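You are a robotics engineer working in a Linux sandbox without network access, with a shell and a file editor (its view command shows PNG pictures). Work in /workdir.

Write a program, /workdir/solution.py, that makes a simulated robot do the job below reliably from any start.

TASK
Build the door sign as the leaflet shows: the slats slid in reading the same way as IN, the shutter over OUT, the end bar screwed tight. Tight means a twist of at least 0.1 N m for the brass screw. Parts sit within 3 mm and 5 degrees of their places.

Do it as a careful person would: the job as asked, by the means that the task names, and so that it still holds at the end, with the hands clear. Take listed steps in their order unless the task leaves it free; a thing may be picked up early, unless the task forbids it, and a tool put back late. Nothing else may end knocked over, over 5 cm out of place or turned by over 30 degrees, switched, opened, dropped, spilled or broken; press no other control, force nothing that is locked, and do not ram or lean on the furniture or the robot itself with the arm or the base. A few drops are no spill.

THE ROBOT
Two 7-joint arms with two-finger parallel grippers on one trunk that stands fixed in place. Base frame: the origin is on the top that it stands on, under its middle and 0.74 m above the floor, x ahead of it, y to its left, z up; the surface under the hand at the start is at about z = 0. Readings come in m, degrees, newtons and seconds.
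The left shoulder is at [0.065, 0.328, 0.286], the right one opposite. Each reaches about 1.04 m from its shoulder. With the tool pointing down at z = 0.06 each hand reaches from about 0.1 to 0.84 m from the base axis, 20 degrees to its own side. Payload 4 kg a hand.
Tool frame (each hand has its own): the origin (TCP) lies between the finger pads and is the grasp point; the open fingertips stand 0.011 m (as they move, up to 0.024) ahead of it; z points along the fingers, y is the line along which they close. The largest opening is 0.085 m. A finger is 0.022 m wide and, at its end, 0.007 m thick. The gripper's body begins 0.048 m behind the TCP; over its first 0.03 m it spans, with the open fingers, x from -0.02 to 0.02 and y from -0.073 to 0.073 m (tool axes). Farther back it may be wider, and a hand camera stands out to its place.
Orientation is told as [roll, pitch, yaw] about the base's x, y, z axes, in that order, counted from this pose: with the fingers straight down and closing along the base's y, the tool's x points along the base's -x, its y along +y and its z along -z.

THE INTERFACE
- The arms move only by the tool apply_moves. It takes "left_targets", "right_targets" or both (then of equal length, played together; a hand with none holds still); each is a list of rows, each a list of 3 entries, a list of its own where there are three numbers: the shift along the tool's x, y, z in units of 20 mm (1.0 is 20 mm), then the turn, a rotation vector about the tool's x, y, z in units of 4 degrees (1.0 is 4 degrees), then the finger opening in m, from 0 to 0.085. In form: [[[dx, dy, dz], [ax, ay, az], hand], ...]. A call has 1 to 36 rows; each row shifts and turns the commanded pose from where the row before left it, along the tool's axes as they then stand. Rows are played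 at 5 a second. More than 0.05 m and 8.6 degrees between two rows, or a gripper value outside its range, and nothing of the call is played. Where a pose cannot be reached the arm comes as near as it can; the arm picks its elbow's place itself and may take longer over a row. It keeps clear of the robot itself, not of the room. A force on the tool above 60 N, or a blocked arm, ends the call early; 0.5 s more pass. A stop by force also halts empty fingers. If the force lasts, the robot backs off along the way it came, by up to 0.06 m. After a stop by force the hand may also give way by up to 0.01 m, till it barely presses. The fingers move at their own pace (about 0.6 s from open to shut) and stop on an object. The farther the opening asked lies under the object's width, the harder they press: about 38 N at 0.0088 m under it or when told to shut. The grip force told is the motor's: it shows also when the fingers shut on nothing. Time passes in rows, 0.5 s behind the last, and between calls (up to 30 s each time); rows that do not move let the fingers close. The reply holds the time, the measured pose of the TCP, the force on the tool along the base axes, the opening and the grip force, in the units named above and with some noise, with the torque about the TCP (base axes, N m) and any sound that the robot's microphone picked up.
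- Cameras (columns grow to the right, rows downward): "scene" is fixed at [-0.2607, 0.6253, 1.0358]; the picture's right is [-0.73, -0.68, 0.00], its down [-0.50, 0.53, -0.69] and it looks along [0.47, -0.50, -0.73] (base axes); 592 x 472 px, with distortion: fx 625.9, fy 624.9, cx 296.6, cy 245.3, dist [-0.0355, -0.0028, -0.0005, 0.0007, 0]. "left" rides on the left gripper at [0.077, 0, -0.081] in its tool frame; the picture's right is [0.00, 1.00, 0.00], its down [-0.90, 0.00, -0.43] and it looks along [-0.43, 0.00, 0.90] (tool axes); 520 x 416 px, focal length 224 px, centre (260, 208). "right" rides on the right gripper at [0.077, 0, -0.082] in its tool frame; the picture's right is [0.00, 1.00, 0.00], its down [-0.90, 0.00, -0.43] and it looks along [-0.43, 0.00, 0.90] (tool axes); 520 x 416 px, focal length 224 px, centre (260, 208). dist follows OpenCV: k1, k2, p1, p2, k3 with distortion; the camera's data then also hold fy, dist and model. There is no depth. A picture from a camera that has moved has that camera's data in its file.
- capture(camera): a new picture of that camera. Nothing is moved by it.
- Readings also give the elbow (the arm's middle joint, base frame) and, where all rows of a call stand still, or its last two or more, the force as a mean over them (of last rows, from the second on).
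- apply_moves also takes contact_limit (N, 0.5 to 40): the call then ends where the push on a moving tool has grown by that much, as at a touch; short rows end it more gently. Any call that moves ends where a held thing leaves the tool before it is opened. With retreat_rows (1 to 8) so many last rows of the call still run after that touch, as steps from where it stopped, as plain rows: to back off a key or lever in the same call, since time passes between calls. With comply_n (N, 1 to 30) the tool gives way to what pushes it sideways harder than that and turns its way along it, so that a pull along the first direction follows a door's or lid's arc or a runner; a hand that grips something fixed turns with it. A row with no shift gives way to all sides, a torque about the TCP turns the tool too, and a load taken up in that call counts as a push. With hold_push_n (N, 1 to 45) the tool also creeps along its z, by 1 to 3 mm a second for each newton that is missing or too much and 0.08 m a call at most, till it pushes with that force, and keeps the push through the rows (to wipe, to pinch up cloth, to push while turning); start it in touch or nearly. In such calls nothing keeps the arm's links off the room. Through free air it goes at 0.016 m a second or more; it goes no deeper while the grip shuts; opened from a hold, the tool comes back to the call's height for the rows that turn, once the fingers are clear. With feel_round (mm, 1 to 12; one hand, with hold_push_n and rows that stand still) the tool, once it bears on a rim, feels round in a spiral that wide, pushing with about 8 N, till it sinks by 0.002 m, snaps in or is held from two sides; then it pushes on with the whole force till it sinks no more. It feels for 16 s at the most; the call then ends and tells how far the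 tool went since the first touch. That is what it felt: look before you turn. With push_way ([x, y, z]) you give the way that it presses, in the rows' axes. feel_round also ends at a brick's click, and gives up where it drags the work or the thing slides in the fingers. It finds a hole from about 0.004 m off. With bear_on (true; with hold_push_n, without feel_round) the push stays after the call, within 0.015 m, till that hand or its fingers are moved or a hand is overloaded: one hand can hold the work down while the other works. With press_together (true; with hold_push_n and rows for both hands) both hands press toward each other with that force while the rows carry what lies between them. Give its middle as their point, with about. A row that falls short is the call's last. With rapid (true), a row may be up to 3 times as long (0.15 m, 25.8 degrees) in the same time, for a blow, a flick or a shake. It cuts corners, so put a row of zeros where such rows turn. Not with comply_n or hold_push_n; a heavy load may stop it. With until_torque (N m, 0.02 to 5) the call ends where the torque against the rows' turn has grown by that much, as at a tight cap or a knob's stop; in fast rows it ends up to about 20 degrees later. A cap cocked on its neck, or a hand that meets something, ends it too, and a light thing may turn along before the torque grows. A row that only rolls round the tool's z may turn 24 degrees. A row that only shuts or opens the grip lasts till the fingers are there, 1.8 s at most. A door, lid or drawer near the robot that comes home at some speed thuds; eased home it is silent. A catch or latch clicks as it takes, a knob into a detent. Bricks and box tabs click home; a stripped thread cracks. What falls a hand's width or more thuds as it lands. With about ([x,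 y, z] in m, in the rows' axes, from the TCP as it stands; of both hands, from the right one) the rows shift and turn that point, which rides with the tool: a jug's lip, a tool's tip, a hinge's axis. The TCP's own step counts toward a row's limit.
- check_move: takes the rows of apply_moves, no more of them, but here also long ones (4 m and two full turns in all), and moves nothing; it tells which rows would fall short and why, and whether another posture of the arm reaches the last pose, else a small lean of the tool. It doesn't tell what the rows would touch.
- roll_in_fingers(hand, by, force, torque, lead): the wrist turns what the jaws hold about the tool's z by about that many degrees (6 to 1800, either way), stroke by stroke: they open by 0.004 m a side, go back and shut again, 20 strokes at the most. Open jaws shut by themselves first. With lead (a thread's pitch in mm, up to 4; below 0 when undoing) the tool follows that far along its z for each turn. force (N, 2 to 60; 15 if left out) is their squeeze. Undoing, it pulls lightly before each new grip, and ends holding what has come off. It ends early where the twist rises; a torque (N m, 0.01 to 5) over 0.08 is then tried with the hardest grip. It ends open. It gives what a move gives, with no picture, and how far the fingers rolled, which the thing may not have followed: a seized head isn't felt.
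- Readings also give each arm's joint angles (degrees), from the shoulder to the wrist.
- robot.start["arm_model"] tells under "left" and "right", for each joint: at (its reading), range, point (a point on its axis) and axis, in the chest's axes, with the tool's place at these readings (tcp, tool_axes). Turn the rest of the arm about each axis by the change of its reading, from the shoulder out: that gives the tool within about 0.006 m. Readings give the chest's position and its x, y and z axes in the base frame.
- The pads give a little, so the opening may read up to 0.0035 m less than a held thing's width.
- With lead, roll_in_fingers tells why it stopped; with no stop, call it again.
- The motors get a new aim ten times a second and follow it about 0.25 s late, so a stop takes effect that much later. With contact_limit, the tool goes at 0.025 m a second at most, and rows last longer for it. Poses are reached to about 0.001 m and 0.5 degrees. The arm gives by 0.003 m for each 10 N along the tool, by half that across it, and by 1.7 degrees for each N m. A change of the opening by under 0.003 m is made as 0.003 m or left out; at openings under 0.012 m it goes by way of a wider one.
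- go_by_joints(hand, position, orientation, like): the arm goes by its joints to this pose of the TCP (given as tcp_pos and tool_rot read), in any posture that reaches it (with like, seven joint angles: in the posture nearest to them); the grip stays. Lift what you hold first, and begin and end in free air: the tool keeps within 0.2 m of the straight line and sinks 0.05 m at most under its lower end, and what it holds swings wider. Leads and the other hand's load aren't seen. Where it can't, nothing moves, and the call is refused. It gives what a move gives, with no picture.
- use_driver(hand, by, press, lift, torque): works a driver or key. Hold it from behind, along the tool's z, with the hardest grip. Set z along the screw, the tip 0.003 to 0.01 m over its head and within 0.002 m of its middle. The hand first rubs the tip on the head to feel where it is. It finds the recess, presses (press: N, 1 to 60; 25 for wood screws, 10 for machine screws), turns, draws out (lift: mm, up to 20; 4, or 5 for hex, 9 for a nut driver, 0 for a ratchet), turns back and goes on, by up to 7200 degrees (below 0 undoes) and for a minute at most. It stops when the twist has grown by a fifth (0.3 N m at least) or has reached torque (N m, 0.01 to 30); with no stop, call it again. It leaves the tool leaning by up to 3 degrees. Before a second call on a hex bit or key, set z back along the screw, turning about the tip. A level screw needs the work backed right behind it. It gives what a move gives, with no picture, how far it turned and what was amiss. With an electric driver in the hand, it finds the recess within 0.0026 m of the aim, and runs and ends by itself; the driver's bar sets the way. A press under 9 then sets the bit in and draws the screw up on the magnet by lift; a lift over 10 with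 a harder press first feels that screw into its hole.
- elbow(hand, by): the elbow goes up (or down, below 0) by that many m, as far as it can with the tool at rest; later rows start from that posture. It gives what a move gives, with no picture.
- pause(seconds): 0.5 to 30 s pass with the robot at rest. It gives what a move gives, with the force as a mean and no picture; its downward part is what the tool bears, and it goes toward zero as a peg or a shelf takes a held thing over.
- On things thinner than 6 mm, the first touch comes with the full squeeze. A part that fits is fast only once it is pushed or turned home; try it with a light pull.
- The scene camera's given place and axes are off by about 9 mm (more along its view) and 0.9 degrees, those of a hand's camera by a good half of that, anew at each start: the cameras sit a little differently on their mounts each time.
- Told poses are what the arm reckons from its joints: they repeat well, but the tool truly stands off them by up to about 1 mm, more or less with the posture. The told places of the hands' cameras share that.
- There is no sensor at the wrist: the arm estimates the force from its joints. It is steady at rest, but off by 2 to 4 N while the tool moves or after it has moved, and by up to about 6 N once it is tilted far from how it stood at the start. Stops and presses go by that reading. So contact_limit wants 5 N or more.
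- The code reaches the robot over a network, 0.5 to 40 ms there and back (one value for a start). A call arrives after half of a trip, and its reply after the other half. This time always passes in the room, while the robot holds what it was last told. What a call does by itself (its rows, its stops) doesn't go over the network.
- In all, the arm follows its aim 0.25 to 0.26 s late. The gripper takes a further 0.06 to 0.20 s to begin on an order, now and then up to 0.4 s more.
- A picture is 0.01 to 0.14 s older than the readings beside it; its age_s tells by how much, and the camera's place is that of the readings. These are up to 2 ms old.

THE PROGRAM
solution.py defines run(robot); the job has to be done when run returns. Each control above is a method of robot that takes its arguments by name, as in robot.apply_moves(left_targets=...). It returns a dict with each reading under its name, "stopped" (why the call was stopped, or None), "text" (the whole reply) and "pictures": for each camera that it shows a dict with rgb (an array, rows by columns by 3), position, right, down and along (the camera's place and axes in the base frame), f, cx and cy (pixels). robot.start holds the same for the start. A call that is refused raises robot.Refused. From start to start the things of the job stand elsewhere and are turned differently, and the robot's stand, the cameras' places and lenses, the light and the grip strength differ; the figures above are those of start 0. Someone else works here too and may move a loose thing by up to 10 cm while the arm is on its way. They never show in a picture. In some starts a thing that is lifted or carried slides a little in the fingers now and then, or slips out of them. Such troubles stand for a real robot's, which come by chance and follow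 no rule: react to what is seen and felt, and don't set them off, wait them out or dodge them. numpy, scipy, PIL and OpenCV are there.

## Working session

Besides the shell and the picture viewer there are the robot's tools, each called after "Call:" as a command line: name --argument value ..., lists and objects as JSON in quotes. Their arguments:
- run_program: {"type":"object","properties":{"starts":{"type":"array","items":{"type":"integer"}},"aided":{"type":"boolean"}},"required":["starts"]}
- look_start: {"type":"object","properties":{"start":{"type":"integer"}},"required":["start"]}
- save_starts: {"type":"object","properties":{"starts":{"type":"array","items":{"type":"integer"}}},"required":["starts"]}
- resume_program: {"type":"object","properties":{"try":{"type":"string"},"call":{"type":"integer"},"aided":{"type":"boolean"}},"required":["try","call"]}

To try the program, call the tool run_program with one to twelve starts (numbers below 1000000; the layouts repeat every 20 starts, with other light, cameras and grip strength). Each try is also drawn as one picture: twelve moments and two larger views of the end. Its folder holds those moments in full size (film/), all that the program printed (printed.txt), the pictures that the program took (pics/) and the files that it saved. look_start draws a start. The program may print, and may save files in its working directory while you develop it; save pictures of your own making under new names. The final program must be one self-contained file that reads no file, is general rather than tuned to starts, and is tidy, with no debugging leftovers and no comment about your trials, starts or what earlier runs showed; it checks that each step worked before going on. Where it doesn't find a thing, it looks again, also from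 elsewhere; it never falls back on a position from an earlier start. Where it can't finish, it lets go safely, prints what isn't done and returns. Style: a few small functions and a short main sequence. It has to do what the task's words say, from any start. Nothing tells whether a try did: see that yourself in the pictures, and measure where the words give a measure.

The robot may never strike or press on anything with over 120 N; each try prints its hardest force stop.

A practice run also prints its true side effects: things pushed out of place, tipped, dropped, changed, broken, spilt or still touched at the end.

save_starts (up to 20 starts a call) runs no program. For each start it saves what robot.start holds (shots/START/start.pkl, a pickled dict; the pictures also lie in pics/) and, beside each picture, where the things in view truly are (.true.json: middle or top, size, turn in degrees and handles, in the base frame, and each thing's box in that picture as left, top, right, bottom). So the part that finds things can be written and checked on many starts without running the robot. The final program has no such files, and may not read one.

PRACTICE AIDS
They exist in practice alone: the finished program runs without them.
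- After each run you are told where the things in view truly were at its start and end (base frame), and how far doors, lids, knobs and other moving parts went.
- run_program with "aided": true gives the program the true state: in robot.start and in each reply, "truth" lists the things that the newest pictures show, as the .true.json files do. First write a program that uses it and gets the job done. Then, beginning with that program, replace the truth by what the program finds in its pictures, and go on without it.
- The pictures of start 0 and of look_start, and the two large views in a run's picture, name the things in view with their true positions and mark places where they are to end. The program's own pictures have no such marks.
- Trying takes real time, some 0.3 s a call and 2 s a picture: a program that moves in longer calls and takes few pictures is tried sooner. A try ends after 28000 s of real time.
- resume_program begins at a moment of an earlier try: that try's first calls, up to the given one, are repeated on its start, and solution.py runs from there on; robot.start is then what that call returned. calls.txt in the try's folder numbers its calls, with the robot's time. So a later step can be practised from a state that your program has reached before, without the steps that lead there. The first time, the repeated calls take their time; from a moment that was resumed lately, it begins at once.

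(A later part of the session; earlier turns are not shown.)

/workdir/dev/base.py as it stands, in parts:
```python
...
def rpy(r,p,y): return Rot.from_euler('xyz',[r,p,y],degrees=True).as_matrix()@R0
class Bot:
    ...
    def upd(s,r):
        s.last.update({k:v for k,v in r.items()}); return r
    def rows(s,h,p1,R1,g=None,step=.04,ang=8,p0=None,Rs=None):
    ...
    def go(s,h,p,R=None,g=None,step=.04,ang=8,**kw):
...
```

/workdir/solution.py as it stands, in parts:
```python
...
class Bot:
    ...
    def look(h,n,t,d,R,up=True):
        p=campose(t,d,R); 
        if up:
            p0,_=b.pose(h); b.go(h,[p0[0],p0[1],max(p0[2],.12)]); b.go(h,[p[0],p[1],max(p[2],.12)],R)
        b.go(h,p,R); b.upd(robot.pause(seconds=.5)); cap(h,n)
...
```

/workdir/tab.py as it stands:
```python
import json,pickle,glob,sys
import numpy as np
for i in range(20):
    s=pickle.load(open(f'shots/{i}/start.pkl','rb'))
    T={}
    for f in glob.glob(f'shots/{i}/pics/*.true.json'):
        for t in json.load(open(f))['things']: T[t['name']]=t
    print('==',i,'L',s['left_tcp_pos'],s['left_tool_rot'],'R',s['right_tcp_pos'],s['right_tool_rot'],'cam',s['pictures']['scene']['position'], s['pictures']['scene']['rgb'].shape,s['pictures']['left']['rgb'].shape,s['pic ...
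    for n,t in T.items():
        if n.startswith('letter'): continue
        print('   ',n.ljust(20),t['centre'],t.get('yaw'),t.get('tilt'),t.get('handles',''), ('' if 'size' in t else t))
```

View /workdir/pics/a.png

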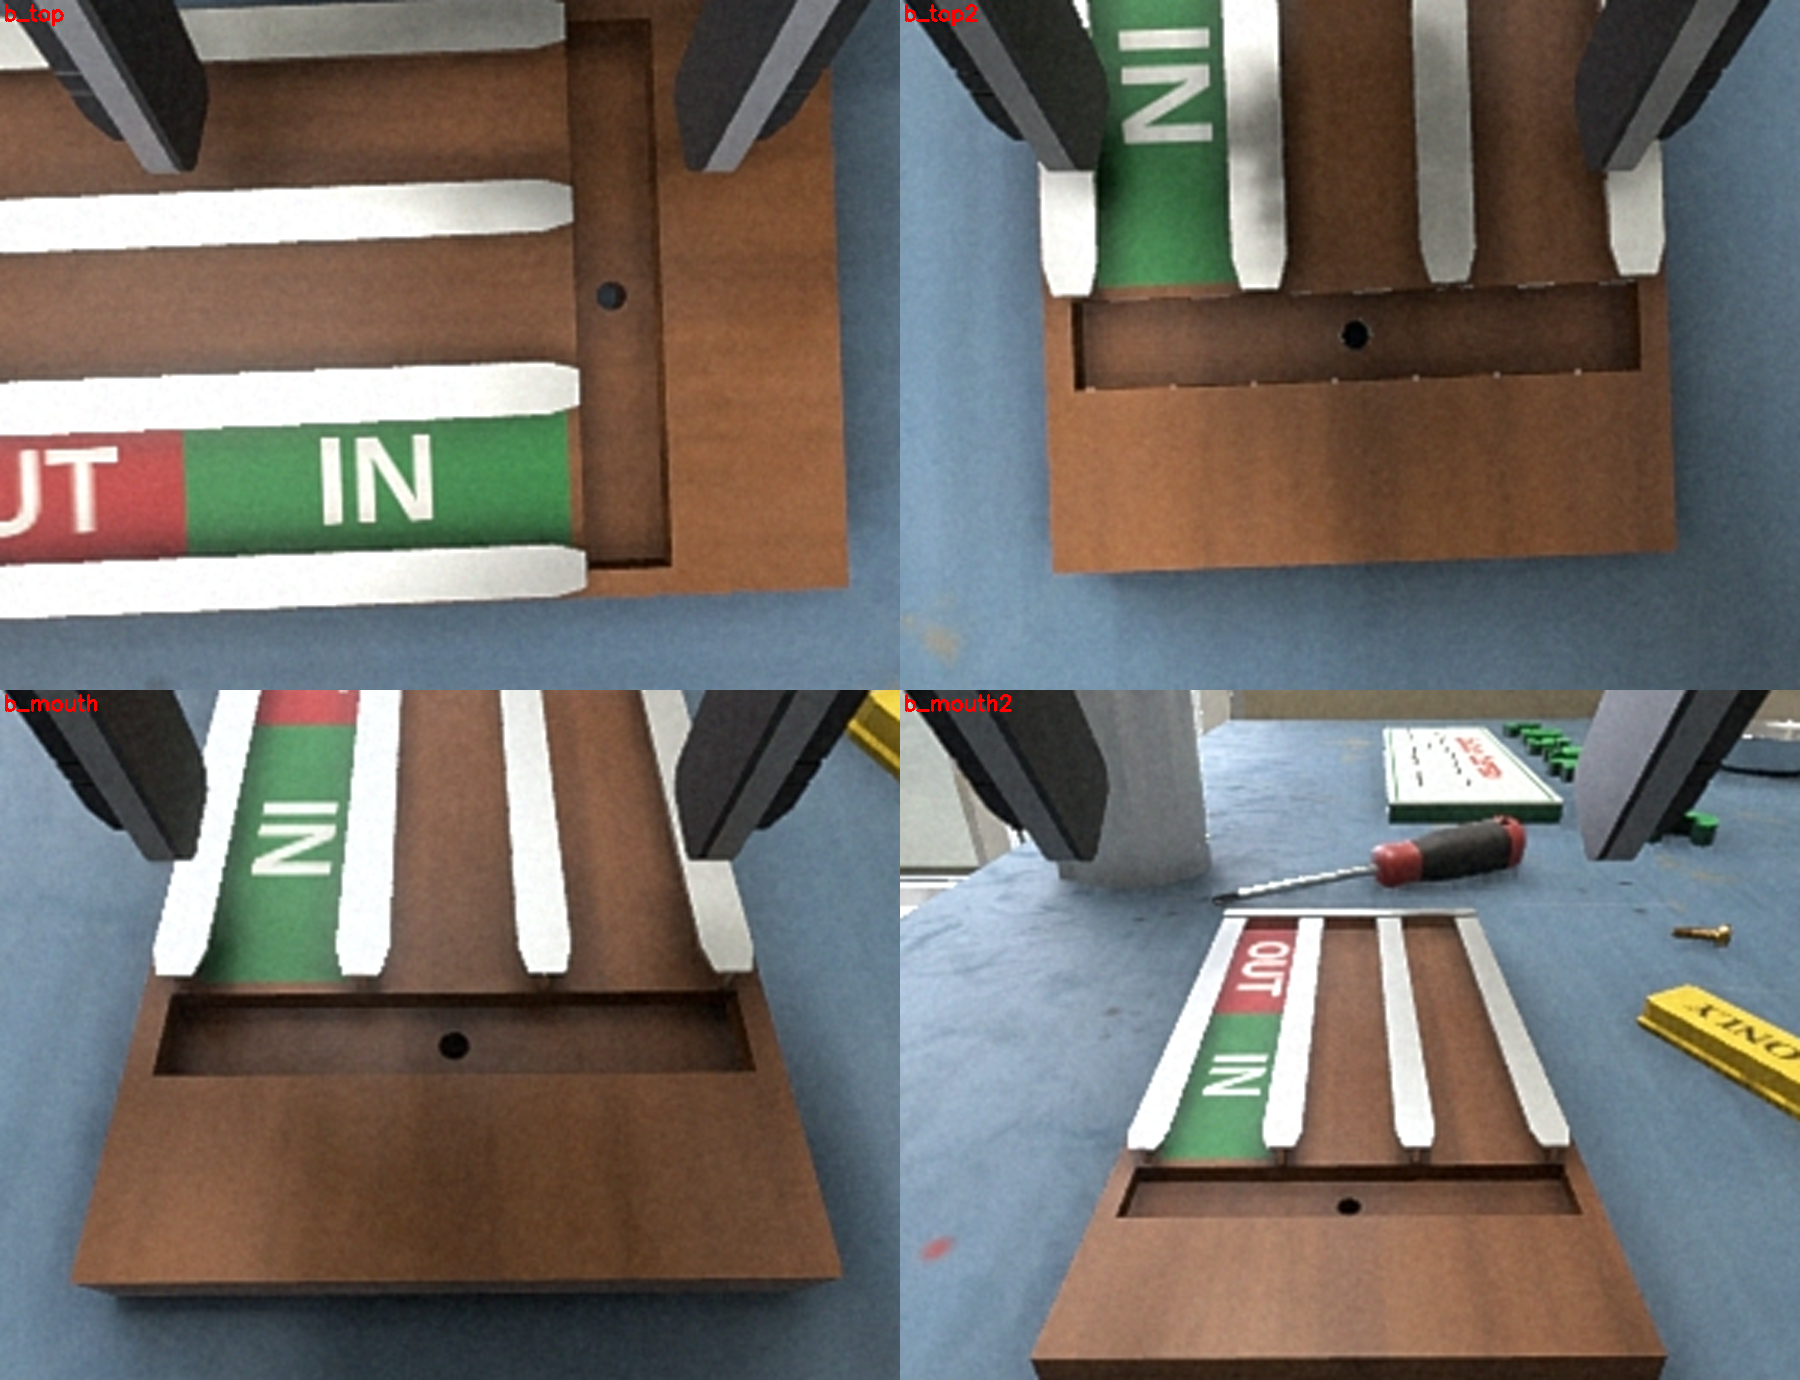

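View /workdir/pics/b.png

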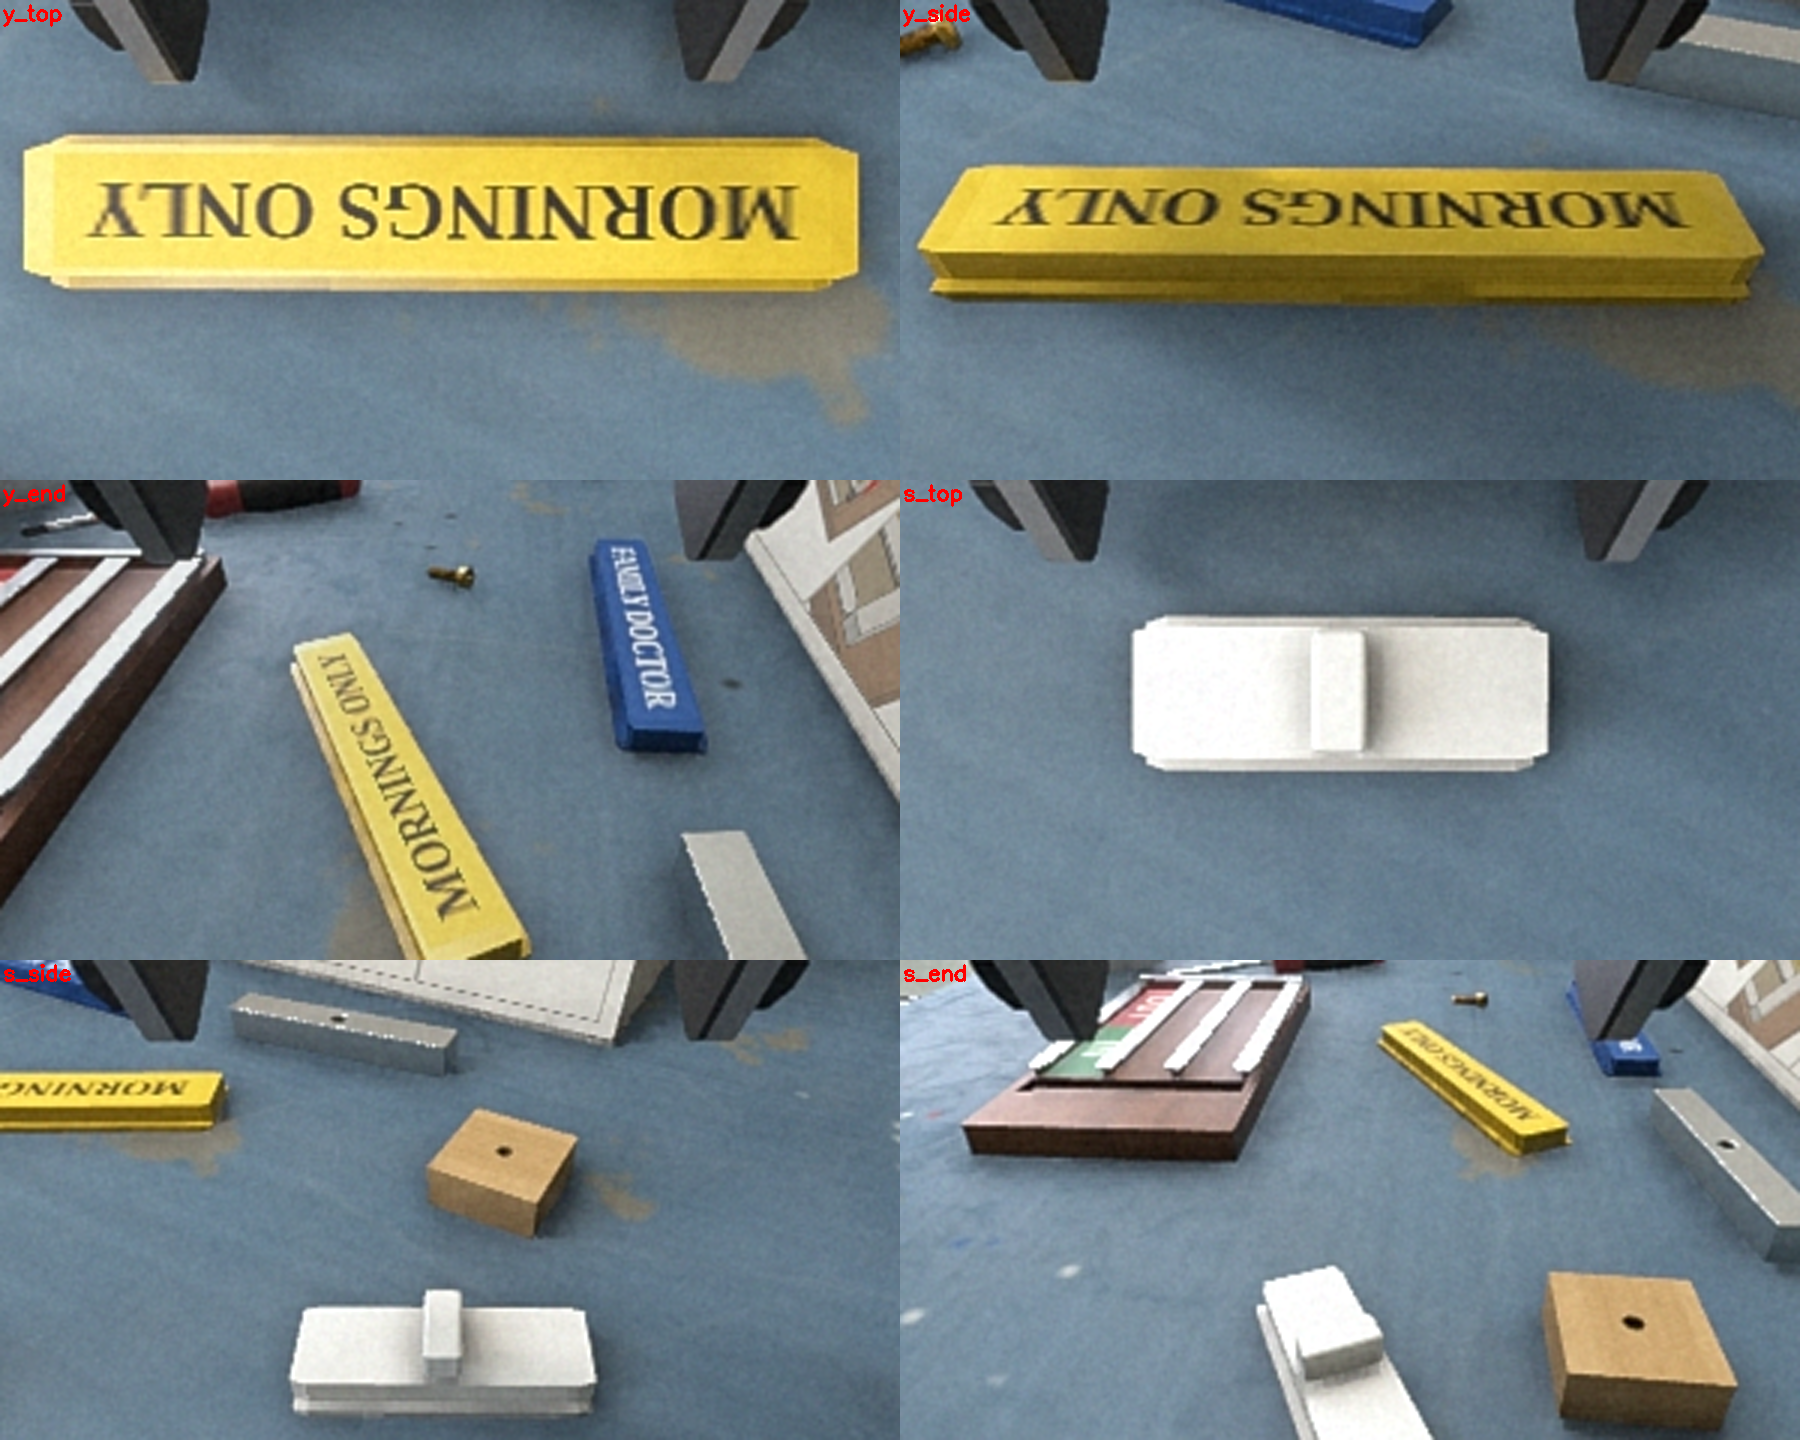

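View /workdir/pics/c.png

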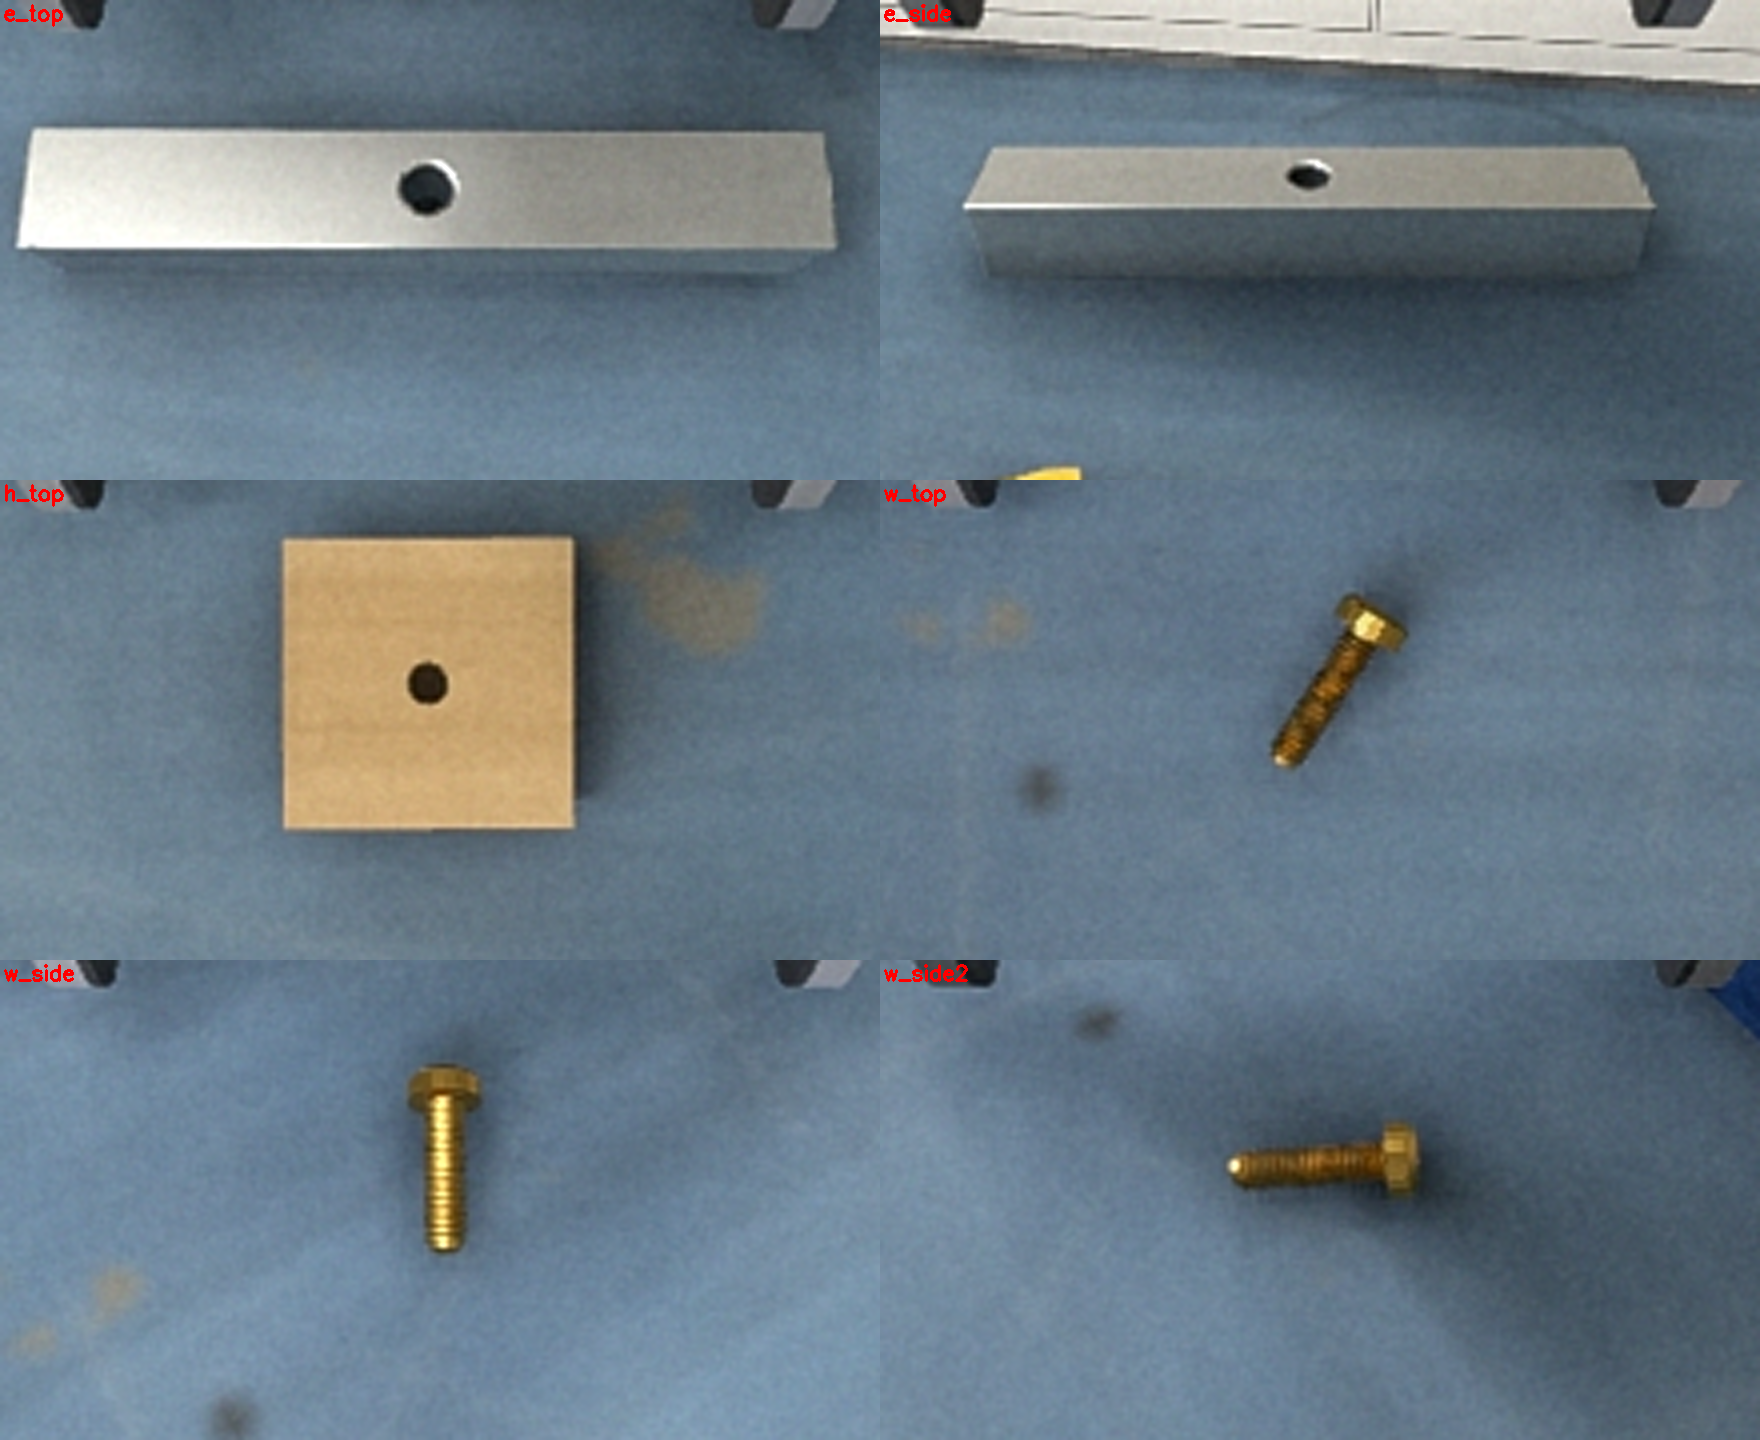

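```bash
cd /workdir; cat > dev/fit1.py <<'E'
import pickle,cv2,numpy as np
from scipy.optimize import least_squares
from scipy.spatial.transform import Rotation as Rot
P=pickle.load(open('runs/004_start0/look.pkl','rb'))
def px(x,y,ox,oy,box,sc):
    u=(x-ox+.5)/sc-.5+box[0]; v=(y-oy+.5)/sc-.5+box[1]
    return np.array([519-u,415-v])
A=(110,100)
names=['L','W','H','xp0','xp1','yp','zp','xr','zr','pitch','tw','xh','xg']
g0=dict(L=.115,W=.062,H=.016,xp0=.056,xp1=.075,yp=.057,zp=.011,xr=.055,zr=.022,pitch=.036,tw=.003,xh=.065,xg=-.025)
obs=[]
def add(n,o,l):
    for e,(x,y) in l: obs.append((n,e,px(x,y,*o,A,3)))
def tip(k,s): return f'(xr,{k}*pitch+{s}*tw,zr)'
add('b_top',(0,0),[('(L,-W,H)',(849,586)),('(xp1,yp,H)',(650,19)),('(xp1,-yp,H)',(671,567)),(tip(.5,1),(571,187)),(tip(.5,-1),(572,219)),(tip(-.5,1),(577,370)),(tip(-.5,-1),(579,403)),(tip(-1.5,1),(585,553)),(tip(-1.5,-1),(587,586)),('(xh,0,zp)',(611,296))])
add('b_top2',(900,0),[('(L,-W,H)',(1053,574)),('(L,W,H)',(1676,550)),('(xp1,-yp,H)',(1074,390)),('(xp1,yp,H)',(1641,370)),('(xp0,yp,H)',(1638,282)),('(xp0,-yp,H)',(1072,301)),(tip(-1.5,-1),(1053,296)),(tip(-1.5,1),(1090,295)),(tip(-.5,-1),(1243,289)),(tip(-.5,1),(1279,288)),(tip(.5,-1),(1429,282)),(tip(.5,1),(1466,281)),(tip(1.5,-1),(1620,275)),(tip(1.5,1),(1656,274)),('(xh,0,zp)',(1355,335))])
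add('b_mouth',(0,690),[('(L,-W,H)',(73,1285)),('(L,W,H)',(843,1277)),('(xp1,-yp,H)',(153,1076)),('(xp1,yp,H)',(756,1072)),('(xp0,yp,H)',(737,991)),('(xp0,-yp,H)',(171,994)),(tip(-1.5,-1),(156,976)),(tip(-1.5,1),(193,976)),(tip(-.5,-1),(342,975)),(tip(-.5,1),(381,975)),(tip(.5,-1),(527,973)),(tip(.5,1),(566,973)),(tip(1.5,-1),(713,971)),(tip(1.5,1),(751,971)),('(xh,0,zp)',(454,1045))])
add('b_mouth2',(900,690),[('(L,-W,H)',(1032,1359)),('(L,W,H)',(1666,1357)),('(xp1,-yp,H)',(1116,1217)),('(xp1,yp,H)',(1581,1215)),('(xp0,yp,H)',(1563,1164)),('(xp0,-yp,H)',(1134,1166)),(tip(-1.5,-1),(1129,1148)),(tip(-1.5,1),(1158,1148)),(tip(-.5,-1),(1266,1147)),(tip(-.5,1),(1295,1147)),(tip(.5,-1),(1402,1146)),(tip(.5,1),(1431,1146)),(tip(1.5,-1),(1540,1145)),(tip(1.5,1),(1569,1145)),('(xh,0,zp)',(1349,1206))])
def cam(p,c):
    R=np.array([p['right'],p['down'],p['along']]).T
    return p['position']+R@c[:3], R@Rot.from_rotvec(c[3:6]).as_matrix()
def res(v):
    c=v[:6]; x,y,a=v[6:9]; g=dict(zip(names,v[9:])); out=[]
    Rb=Rot.from_euler('z',a).as_matrix()
    for n,e,uv in obs:
        X=Rb@np.array(eval(e,{},g))+[x,y,0]; o,R=cam(P[n],c); q=R.T@(X-o)
        out+=list(q[:2]/q[2]*224.2+[259.5,207.5]-uv)
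    out+=[(g['L']-.115)*1e4]
    return np.array(out)
v0=np.r_[np.zeros(6),.21,.083,np.radians(-88),[g0[n] for n in names]]
s=least_squares(res,v0,x_scale=1e-3)
print(np.std(s.fun)); print('cam',np.round(s.x[:3]*1e3,2),np.round(np.degrees(s.x[3:6]),2)); print(s.x[6:8],np.degrees(s.x[8])); print(dict(zip(names,np.round(s.x[9:]*1e3,2).tolist())))
np.save('dev/c0.npy',s.x[:9])
for n in P:
    p=P[n]; t,R=p['tcp']; Rc=np.array([p['right'],p['down'],p['along']]).T
    print(n,np.round(R.T@(p['position']-t)*1e3,1),np.round(Rot.from_matrix(R.T@Rc).as_euler('xyz',degrees=True),2),p['age_s'])
E
python3 dev/fit1.py
```

```text
0.2873859796315191
cam [-1.47 -2.75 -3.28] [ 0.79  0.01 -0.1 ]
[0.20972886 0.08298467] -87.79274706988448
{'L': 115.0, 'W': 61.65, 'H': 13.84, 'xp0': 61.21, 'xp1': 78.78, 'yp': 56.2, 'zp': 8.12, 'xr': 60.22, 'zr': 19.39, 'pitch': 35.82, 'tw': 3.53, 'xh': 69.98, 'xg': -25.0}
b_top [ 76.   -0.4 -80. ] [-2.545e+01 -5.000e-02  9.006e+01] 0.046
b_top2 [ 76.5  -0.3 -79.6] [-2.547e+01  1.000e-02  8.995e+01] 0.04
b_mouth [ 77.6  -0.1 -79.4] [-2.545e+01  1.000e-02  9.003e+01] 0.054
b_mouth2 [ 78.3  -0.1 -80.4] [-2.542e+01  4.000e-02  9.003e+01] 0.05
b_mouth3 [ 78.2  -0.2 -80.5] [-2.538e+01  3.000e-02  9.001e+01] 0.055
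y_top [ 76.2  -0.5 -79.6] [-2.541e+01 -7.000e-02  9.001e+01] 0.025
y_side [ 77.5  -0.5 -79.9] [-2.545e+01 -7.000e-02  8.997e+01] 0.055
y_end [ 78.2  -0.1 -80.1] [-2.544e+01 -1.000e-02  9.008e+01] 0.034
s_top [ 76.1  -0.6 -79.7] [-2.539e+01 -6.000e-02  9.003e+01] 0.039
s_side [ 77.8  -0.3 -79.9] [-2.538e+01 -5.000e-02  8.999e+01] 0.055
s_end [ 78.1  -0.2 -80.2] [-2.546e+01  4.000e-02  9.006e+01] 0.034
e_top [ 76.5  -0.5 -79.7] [-2.542e+01 -4.000e-02  9.009e+01] 0.037
e_side [ 77.7  -0.6 -79.8] [-2.548e+01 -4.000e-02  8.998e+01] 0.051
h_top [ 76.   -0.4 -79.7] [-25.46  -0.11  90.01] 0.041
w_top [ 76.9   1.9 -81.2] [-2.540e+01 -3.000e-02  9.005e+01] 0.04
w_side [ 78.3   1.1 -81.3] [-25.49  -0.1   90.  ] 0.053
w_side2 [ 75.2   1.2 -81.5] [-2.535e+01  4.000e-02  9.005e+01] 0.04
d_top [ 78.1   0.4 -80.4] [-25.52  -0.11  90.06] 0.048
d_tip [ 78.2   0.3 -80.6] [-2.554e+01 -9.000e-02  9.006e+01] 0.044
```

```bash
cd /workdir
cat > dev/fit2.py <<'E'
exec(open('dev/fit1.py').read().split("v0=np.r_")[0])
v=np.load('dev/c0.npy'); c=v[:6]
def rect(n,pose,z,xr,yr,res=.0002):
    x,y,a=pose; xs=np.arange(xr[0],xr[1],res); ys=np.arange(yr[1],yr[0],-res)
    X,Y=np.meshgrid(xs,ys); W=np.stack([x+X*np.cos(a)-Y*np.sin(a),y+X*np.sin(a)+Y*np.cos(a),0*X+z],-1)
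    o,R=cam(P[n],c); q=(W-o)@R; uv=(q[...,:2]/q[...,2:]*224.2+[259.5,207.5]).astype('f4')
    im=cv2.remap(P[n]['rgb'][...,::-1].copy(),uv[...,0],uv[...,1],cv2.INTER_CUBIC)
    for k in np.arange(np.ceil(xr[0]*100),xr[1]*100):
        u=int(round((k/100-xr[0])/res)); cv2.line(im,(u,0),(u,8),(0,0,255)); cv2.putText(im,str(int(k*10)),(u-8,20),0,.35,(0,0,255))
    for k in np.arange(np.ceil(yr[0]*100),yr[1]*100):
        u=int(round((yr[1]-k/100)/res)); cv2.line(im,(0,u),(8,u),(0,0,255)); cv2.putText(im,str(int(k*10)),(10,u+3),0,.35,(0,0,255))
    return im
if __name__=='__main__':
    a=rect('b_top',v[6:9],.0194,(-.125,.125),(-.07,.07))
    b=rect('y_top',(.373,.062,np.radians(118)),.011,(-.125,.125),(-.025,.025))
    s=rect('s_top',(.34,-.152,np.radians(117)),.011,(-.125,.125),(-.025,.025))
    e=rect('e_top',(.478,-.025,np.radians(97)),.016,(-.125,.125),(-.025,.025))
    cv2.imwrite('pics/a.png',np.vstack([a,b,s,e]))
E
python3 dev/fit2.py
```

```text
(no output)
```

View /workdir/pics/a.png

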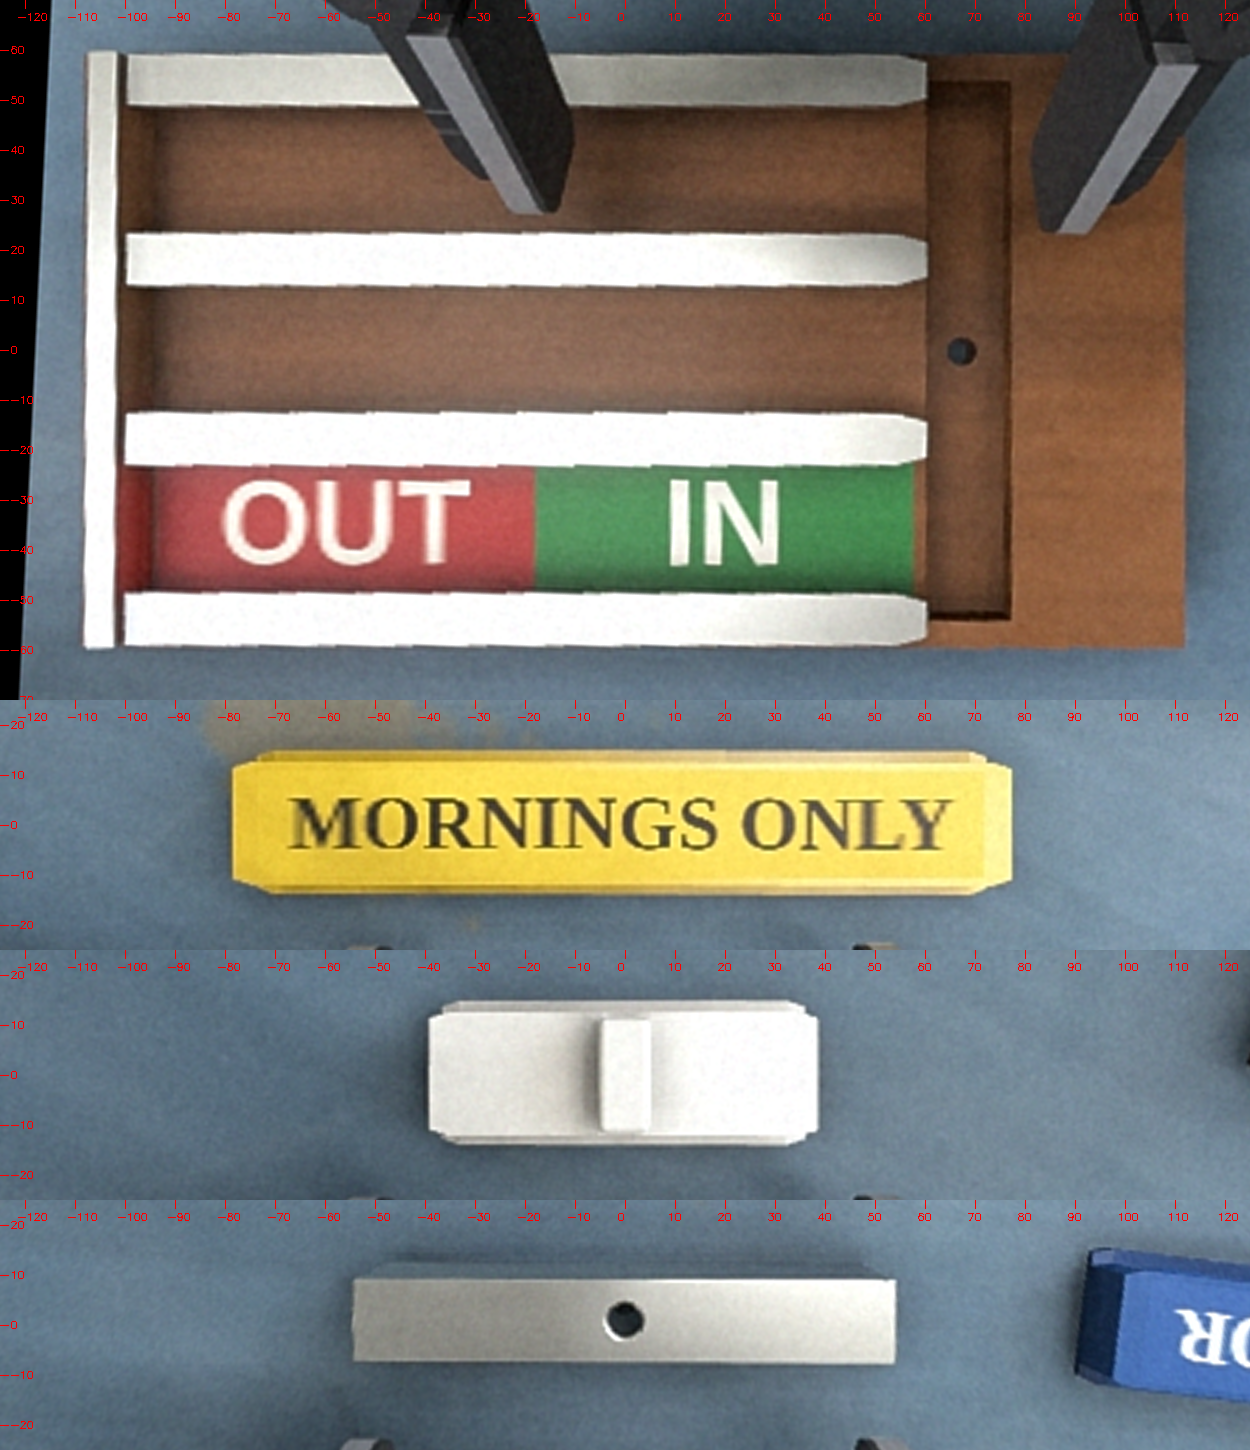

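```bash
cd /workdir; cat dev/base.py > solution.py; cat >> solution.py <<'E'
def short(r,h): return {k[len(h)+1:]:r[k] for k in r if k.startswith(h+'_') and k[len(h)+1:] in('tcp_pos','tool_rot','ft_force','moment','grip_width','gripper_force')}, r['stopped'], r['time']
def run(robot):
    b=Bot(robot); h='right'
    b.go('left',[.36,.45,.33],rpy(0,0,0))
    R=rpy(0,0,-90)
    b.go(h,[.30,-.3,.1],R)
    for w in (.085,.045,.025,.01,0):
        b.go(h,[.30,-.3,.04],R,g=w); b.upd(robot.pause(seconds=1))
        print('free',short(b.last,h))
        r=b.go(h,[.30,-.3,.0],R,step=.002,contact_limit=8)
        print(w,short(r,h)); r=b.upd(robot.pause(seconds=1)); print('  rest',short(r,h))
        if w==0: print(r['text'])
        for i in range(2):
            r=b.upd(robot.apply_moves(right_targets=[[[0,0,.1],[0,0,0],w]]+[[[0,0,0],[0,0,0],w]]*3)); print('  push 2mm',short(r,h))
        for i in range(2):
            r=b.upd(robot.apply_moves(right_targets=[[[0,0,0],[0,0,0],w]]*3)); print('  zero',short(r,h))
        for i in range(3):
            r=b.upd(robot.apply_moves(right_targets=[[[0,0,-.1],[0,0,0],w]]+[[[0,0,0],[0,0,0],w]]*3)); print('  back 2mm',short(r,h))
    b.go(h,[.30,-.3,.08],R)
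    b.go(h,[.21,-.06,.08],R); b.go(h,[.21,-.06,.03],R)
    for y in (-.045,-.04,-.03,-.02,0,.03):
        r=b.go(h,[.21,y,.03],R,step=.004,contact_limit=15); print(short(r,h))
    b.go(h,[.21,-.06,.08],R)
    print(robot.check_move(right_targets=b.rows(h,np.array([.05,-.1,.03]),R,step=1,ang=360)+[[[0,0,0],[0,0,50],0]]))
E
```

```text
(no output)
```

Call:
run_program --starts '[0]' --aided true

```text
start 0: the program ran to its end; ended at 99 s after 68 calls; force stops 0; side effects: none; picture: runs/005_start0/film.png
truly, at the start (base frame, m): door sign board middle [0.21, 0.083, 0.012], turned -88.0 degrees; name slat middle [0.468, 0.16, 0.006], turned -90.0 degrees; hours slat middle [0.373, 0.062, 0.006], turned 118.0 degrees; shutter middle [0.34, -0.152, 0.011], turned 117.0 degrees; end bar middle [0.478, -0.025, 0.008], turned 7.0 degrees; brass screw middle [0.382, 0.208, 0.004], turned 147.0 degrees; screw holder middle [0.418, -0.135, 0.009], turned -90.0 degrees; leaflet middle [0.632, 0.07, 0.133], turned -90.0 degrees; cross screwdriver middle [0.218, 0.29, 0.015], turned -156.0 degrees; letter c middle [0.441, 0.401, 0.008], turned -104.0 degrees; mug middle [0.65, -0.31, 0.048], turned 130.0 degrees; letter e middle [0.433, 0.48, 0.008], turned -84.0 degrees; letter i middle [0.441, 0.56, 0.008], turned -110.0 degrees
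truly, at the end (base frame, m): door sign board middle [0.211, 0.157, 0.012], turned -90.0 degrees; name slat middle [0.468, 0.16, 0.006], turned -90.0 degrees; hours slat middle [0.373, 0.062, 0.006], turned 118.0 degrees; shutter middle [0.34, -0.152, 0.011], turned 117.0 degrees; end bar middle [0.478, -0.025, 0.008], turned 7.0 degrees; brass screw middle [0.382, 0.208, 0.004], turned 147.0 degrees; screw holder middle [0.418, -0.135, 0.009], turned -90.0 degrees; letter e middle [0.433, 0.48, 0.008], turned -84.0 degrees; letter c middle [0.441, 0.401, 0.008], turned -104.0 degrees; letter i middle [0.441, 0.56, 0.008], turned -110.0 degrees; cross screwdriver middle [0.217, 0.292, 0.015], turned -165.0 degrees; letter a middle [0.433, 0.64, 0.008], turned -80.0 degrees; name board middle [0.298, 0.68, 0.013], turned -90.0 degrees; letter m middle [0.441, 0.72, 0.008], turned -95.0 degrees; leaflet middle [0.632, 0.07, 0.133], turned -90.0 degrees
last pose)', 'right hand would fall short': 'row 2 (row 2: joint 4, 7 at its end (1 is at the shoulder); short by 0.003 m and 37.0 degrees; another posture of the arm reaches the last pose)', 'truth': [{'name': 'door sign board', 'centre': [0.211, 0.157, 0.012], 'size': [0.23, 0.124, 0.024], 'yaw': -90.0, 'tilt': 0, 'foot_top_z': [0.0, 0.024]}, {'name': 'name slat', 'centre': [0.468, 0.16, 0.006], 'size': [0.159, 0.031, 0.011], 'yaw': -90.0, 'tilt': 0, 'foot_top_z': [0.0, 0.011]}, {'name': 'hours slat', 'centre': [0.373, 0.062, 0.006], 'size': [0.159, 0.031, 0.011], 'yaw': 118.0, 'tilt': 0, 'foot_top_z': [0.0, 0.011]}, {'name': 'shutter', 'centre': [0.34, -0.152, 0.011], 'size': [0.079, 0.031, 0.021], 'yaw': 117.0, 'tilt': 0, 'foot_top_z': [0.0, 0.021]}, {'name': 'end bar', 'centre': [0.478, -0.025, 0.008], 'size': [0.017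, 0.112, 0.016], 'yaw': 7.0, 'tilt': 0, 'foot_top_z': [0.0, 0.016]}, {'name': 'brass screw', 'centre': [0.382, 0.208, 0.004], 'size': [0.011, 0.011, 0.026], 'yaw': 147.0, 'tilt': 82, 'foot_top_z': [-0.003, 0.011]}, {'name': 'screw holder', 'centre': [0.418, -0.135, 0.009], 'size': [0.04, 0.04, 0.017], 'yaw': -90.0, 'tilt': 0, 'foot_top_z': [0.0, 0.017]}, {'name': 'letter e', 'centre': [0.433, 0.48, 0.008], 'size': [0.038, 0.054, 0.016], 'yaw': -84.0, 'tilt': 0, 'foot_top_z': [0.0, 0.016]}, {'name': 'letter c', 'centre': [0.441, 0.401, 0.008], 'size': [0.043, 0.054, 0.016], 'yaw': -104.0, 'tilt': 0, 'foot_top_z': [0.0, 0.016]}, {'name': 'letter i', 'centre': [0.441, 0.56, 0.008], 'size': [0.013, 0.054, 0.016], 'yaw': -110.0, 'tilt': 0, 'foot_top_z': [0.0, 0.016]}, {'name': 'cross screwdriver', 'centre': [0.217, 0.292, 0.015], 'size': [0.204, 0.034, 0.031], 'yaw': -165.0, 'tilt': 0, 'foot_top_z': [0.0, 0.031], 'handles': [[0.272, 0.306, 0.015]]}, {'name': 'letter a', 'centre': [0.433, 0.64, 0.008], 'size': [0.05, 0.054, 0.016], 'yaw': -80.0, 'tilt': 0, 'foot_top_z': [0.0, 0.016]}, {'name': 'name board', 'centre': [0.298, 0.68, 0.013], 'size': [0.47, 0.14, 0.025], 'yaw': -90.0, 'tilt': 0, 'foot_top_z': [0.0, 0.025]}, {'name': 'letter m', 'centre': [0.441, 0.72, 0.008], 'size': [0.052, 0.054, 0.016], 'yaw': -95.0, 'tilt': 0, 'foot_top_z': [0.0, 0.016]}, {'name': 'leaflet', 'centre': [0.632, 0.07, 0.133], 'size': [0.42, 0.193, 0.265], 'yaw': -90.0, 'tilt': 0, 'foot_top_z': [0.0, 0.265]}, {'name': 'insulating tape', 'centre': [0.66, 0.51, 0.01], 'size': [0.062, 0.062, 0.019], 'yaw': 90.0, 'tilt': 0, 'foot_top_z': [0.0, 0.019]}], 'pictures': {}}
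```

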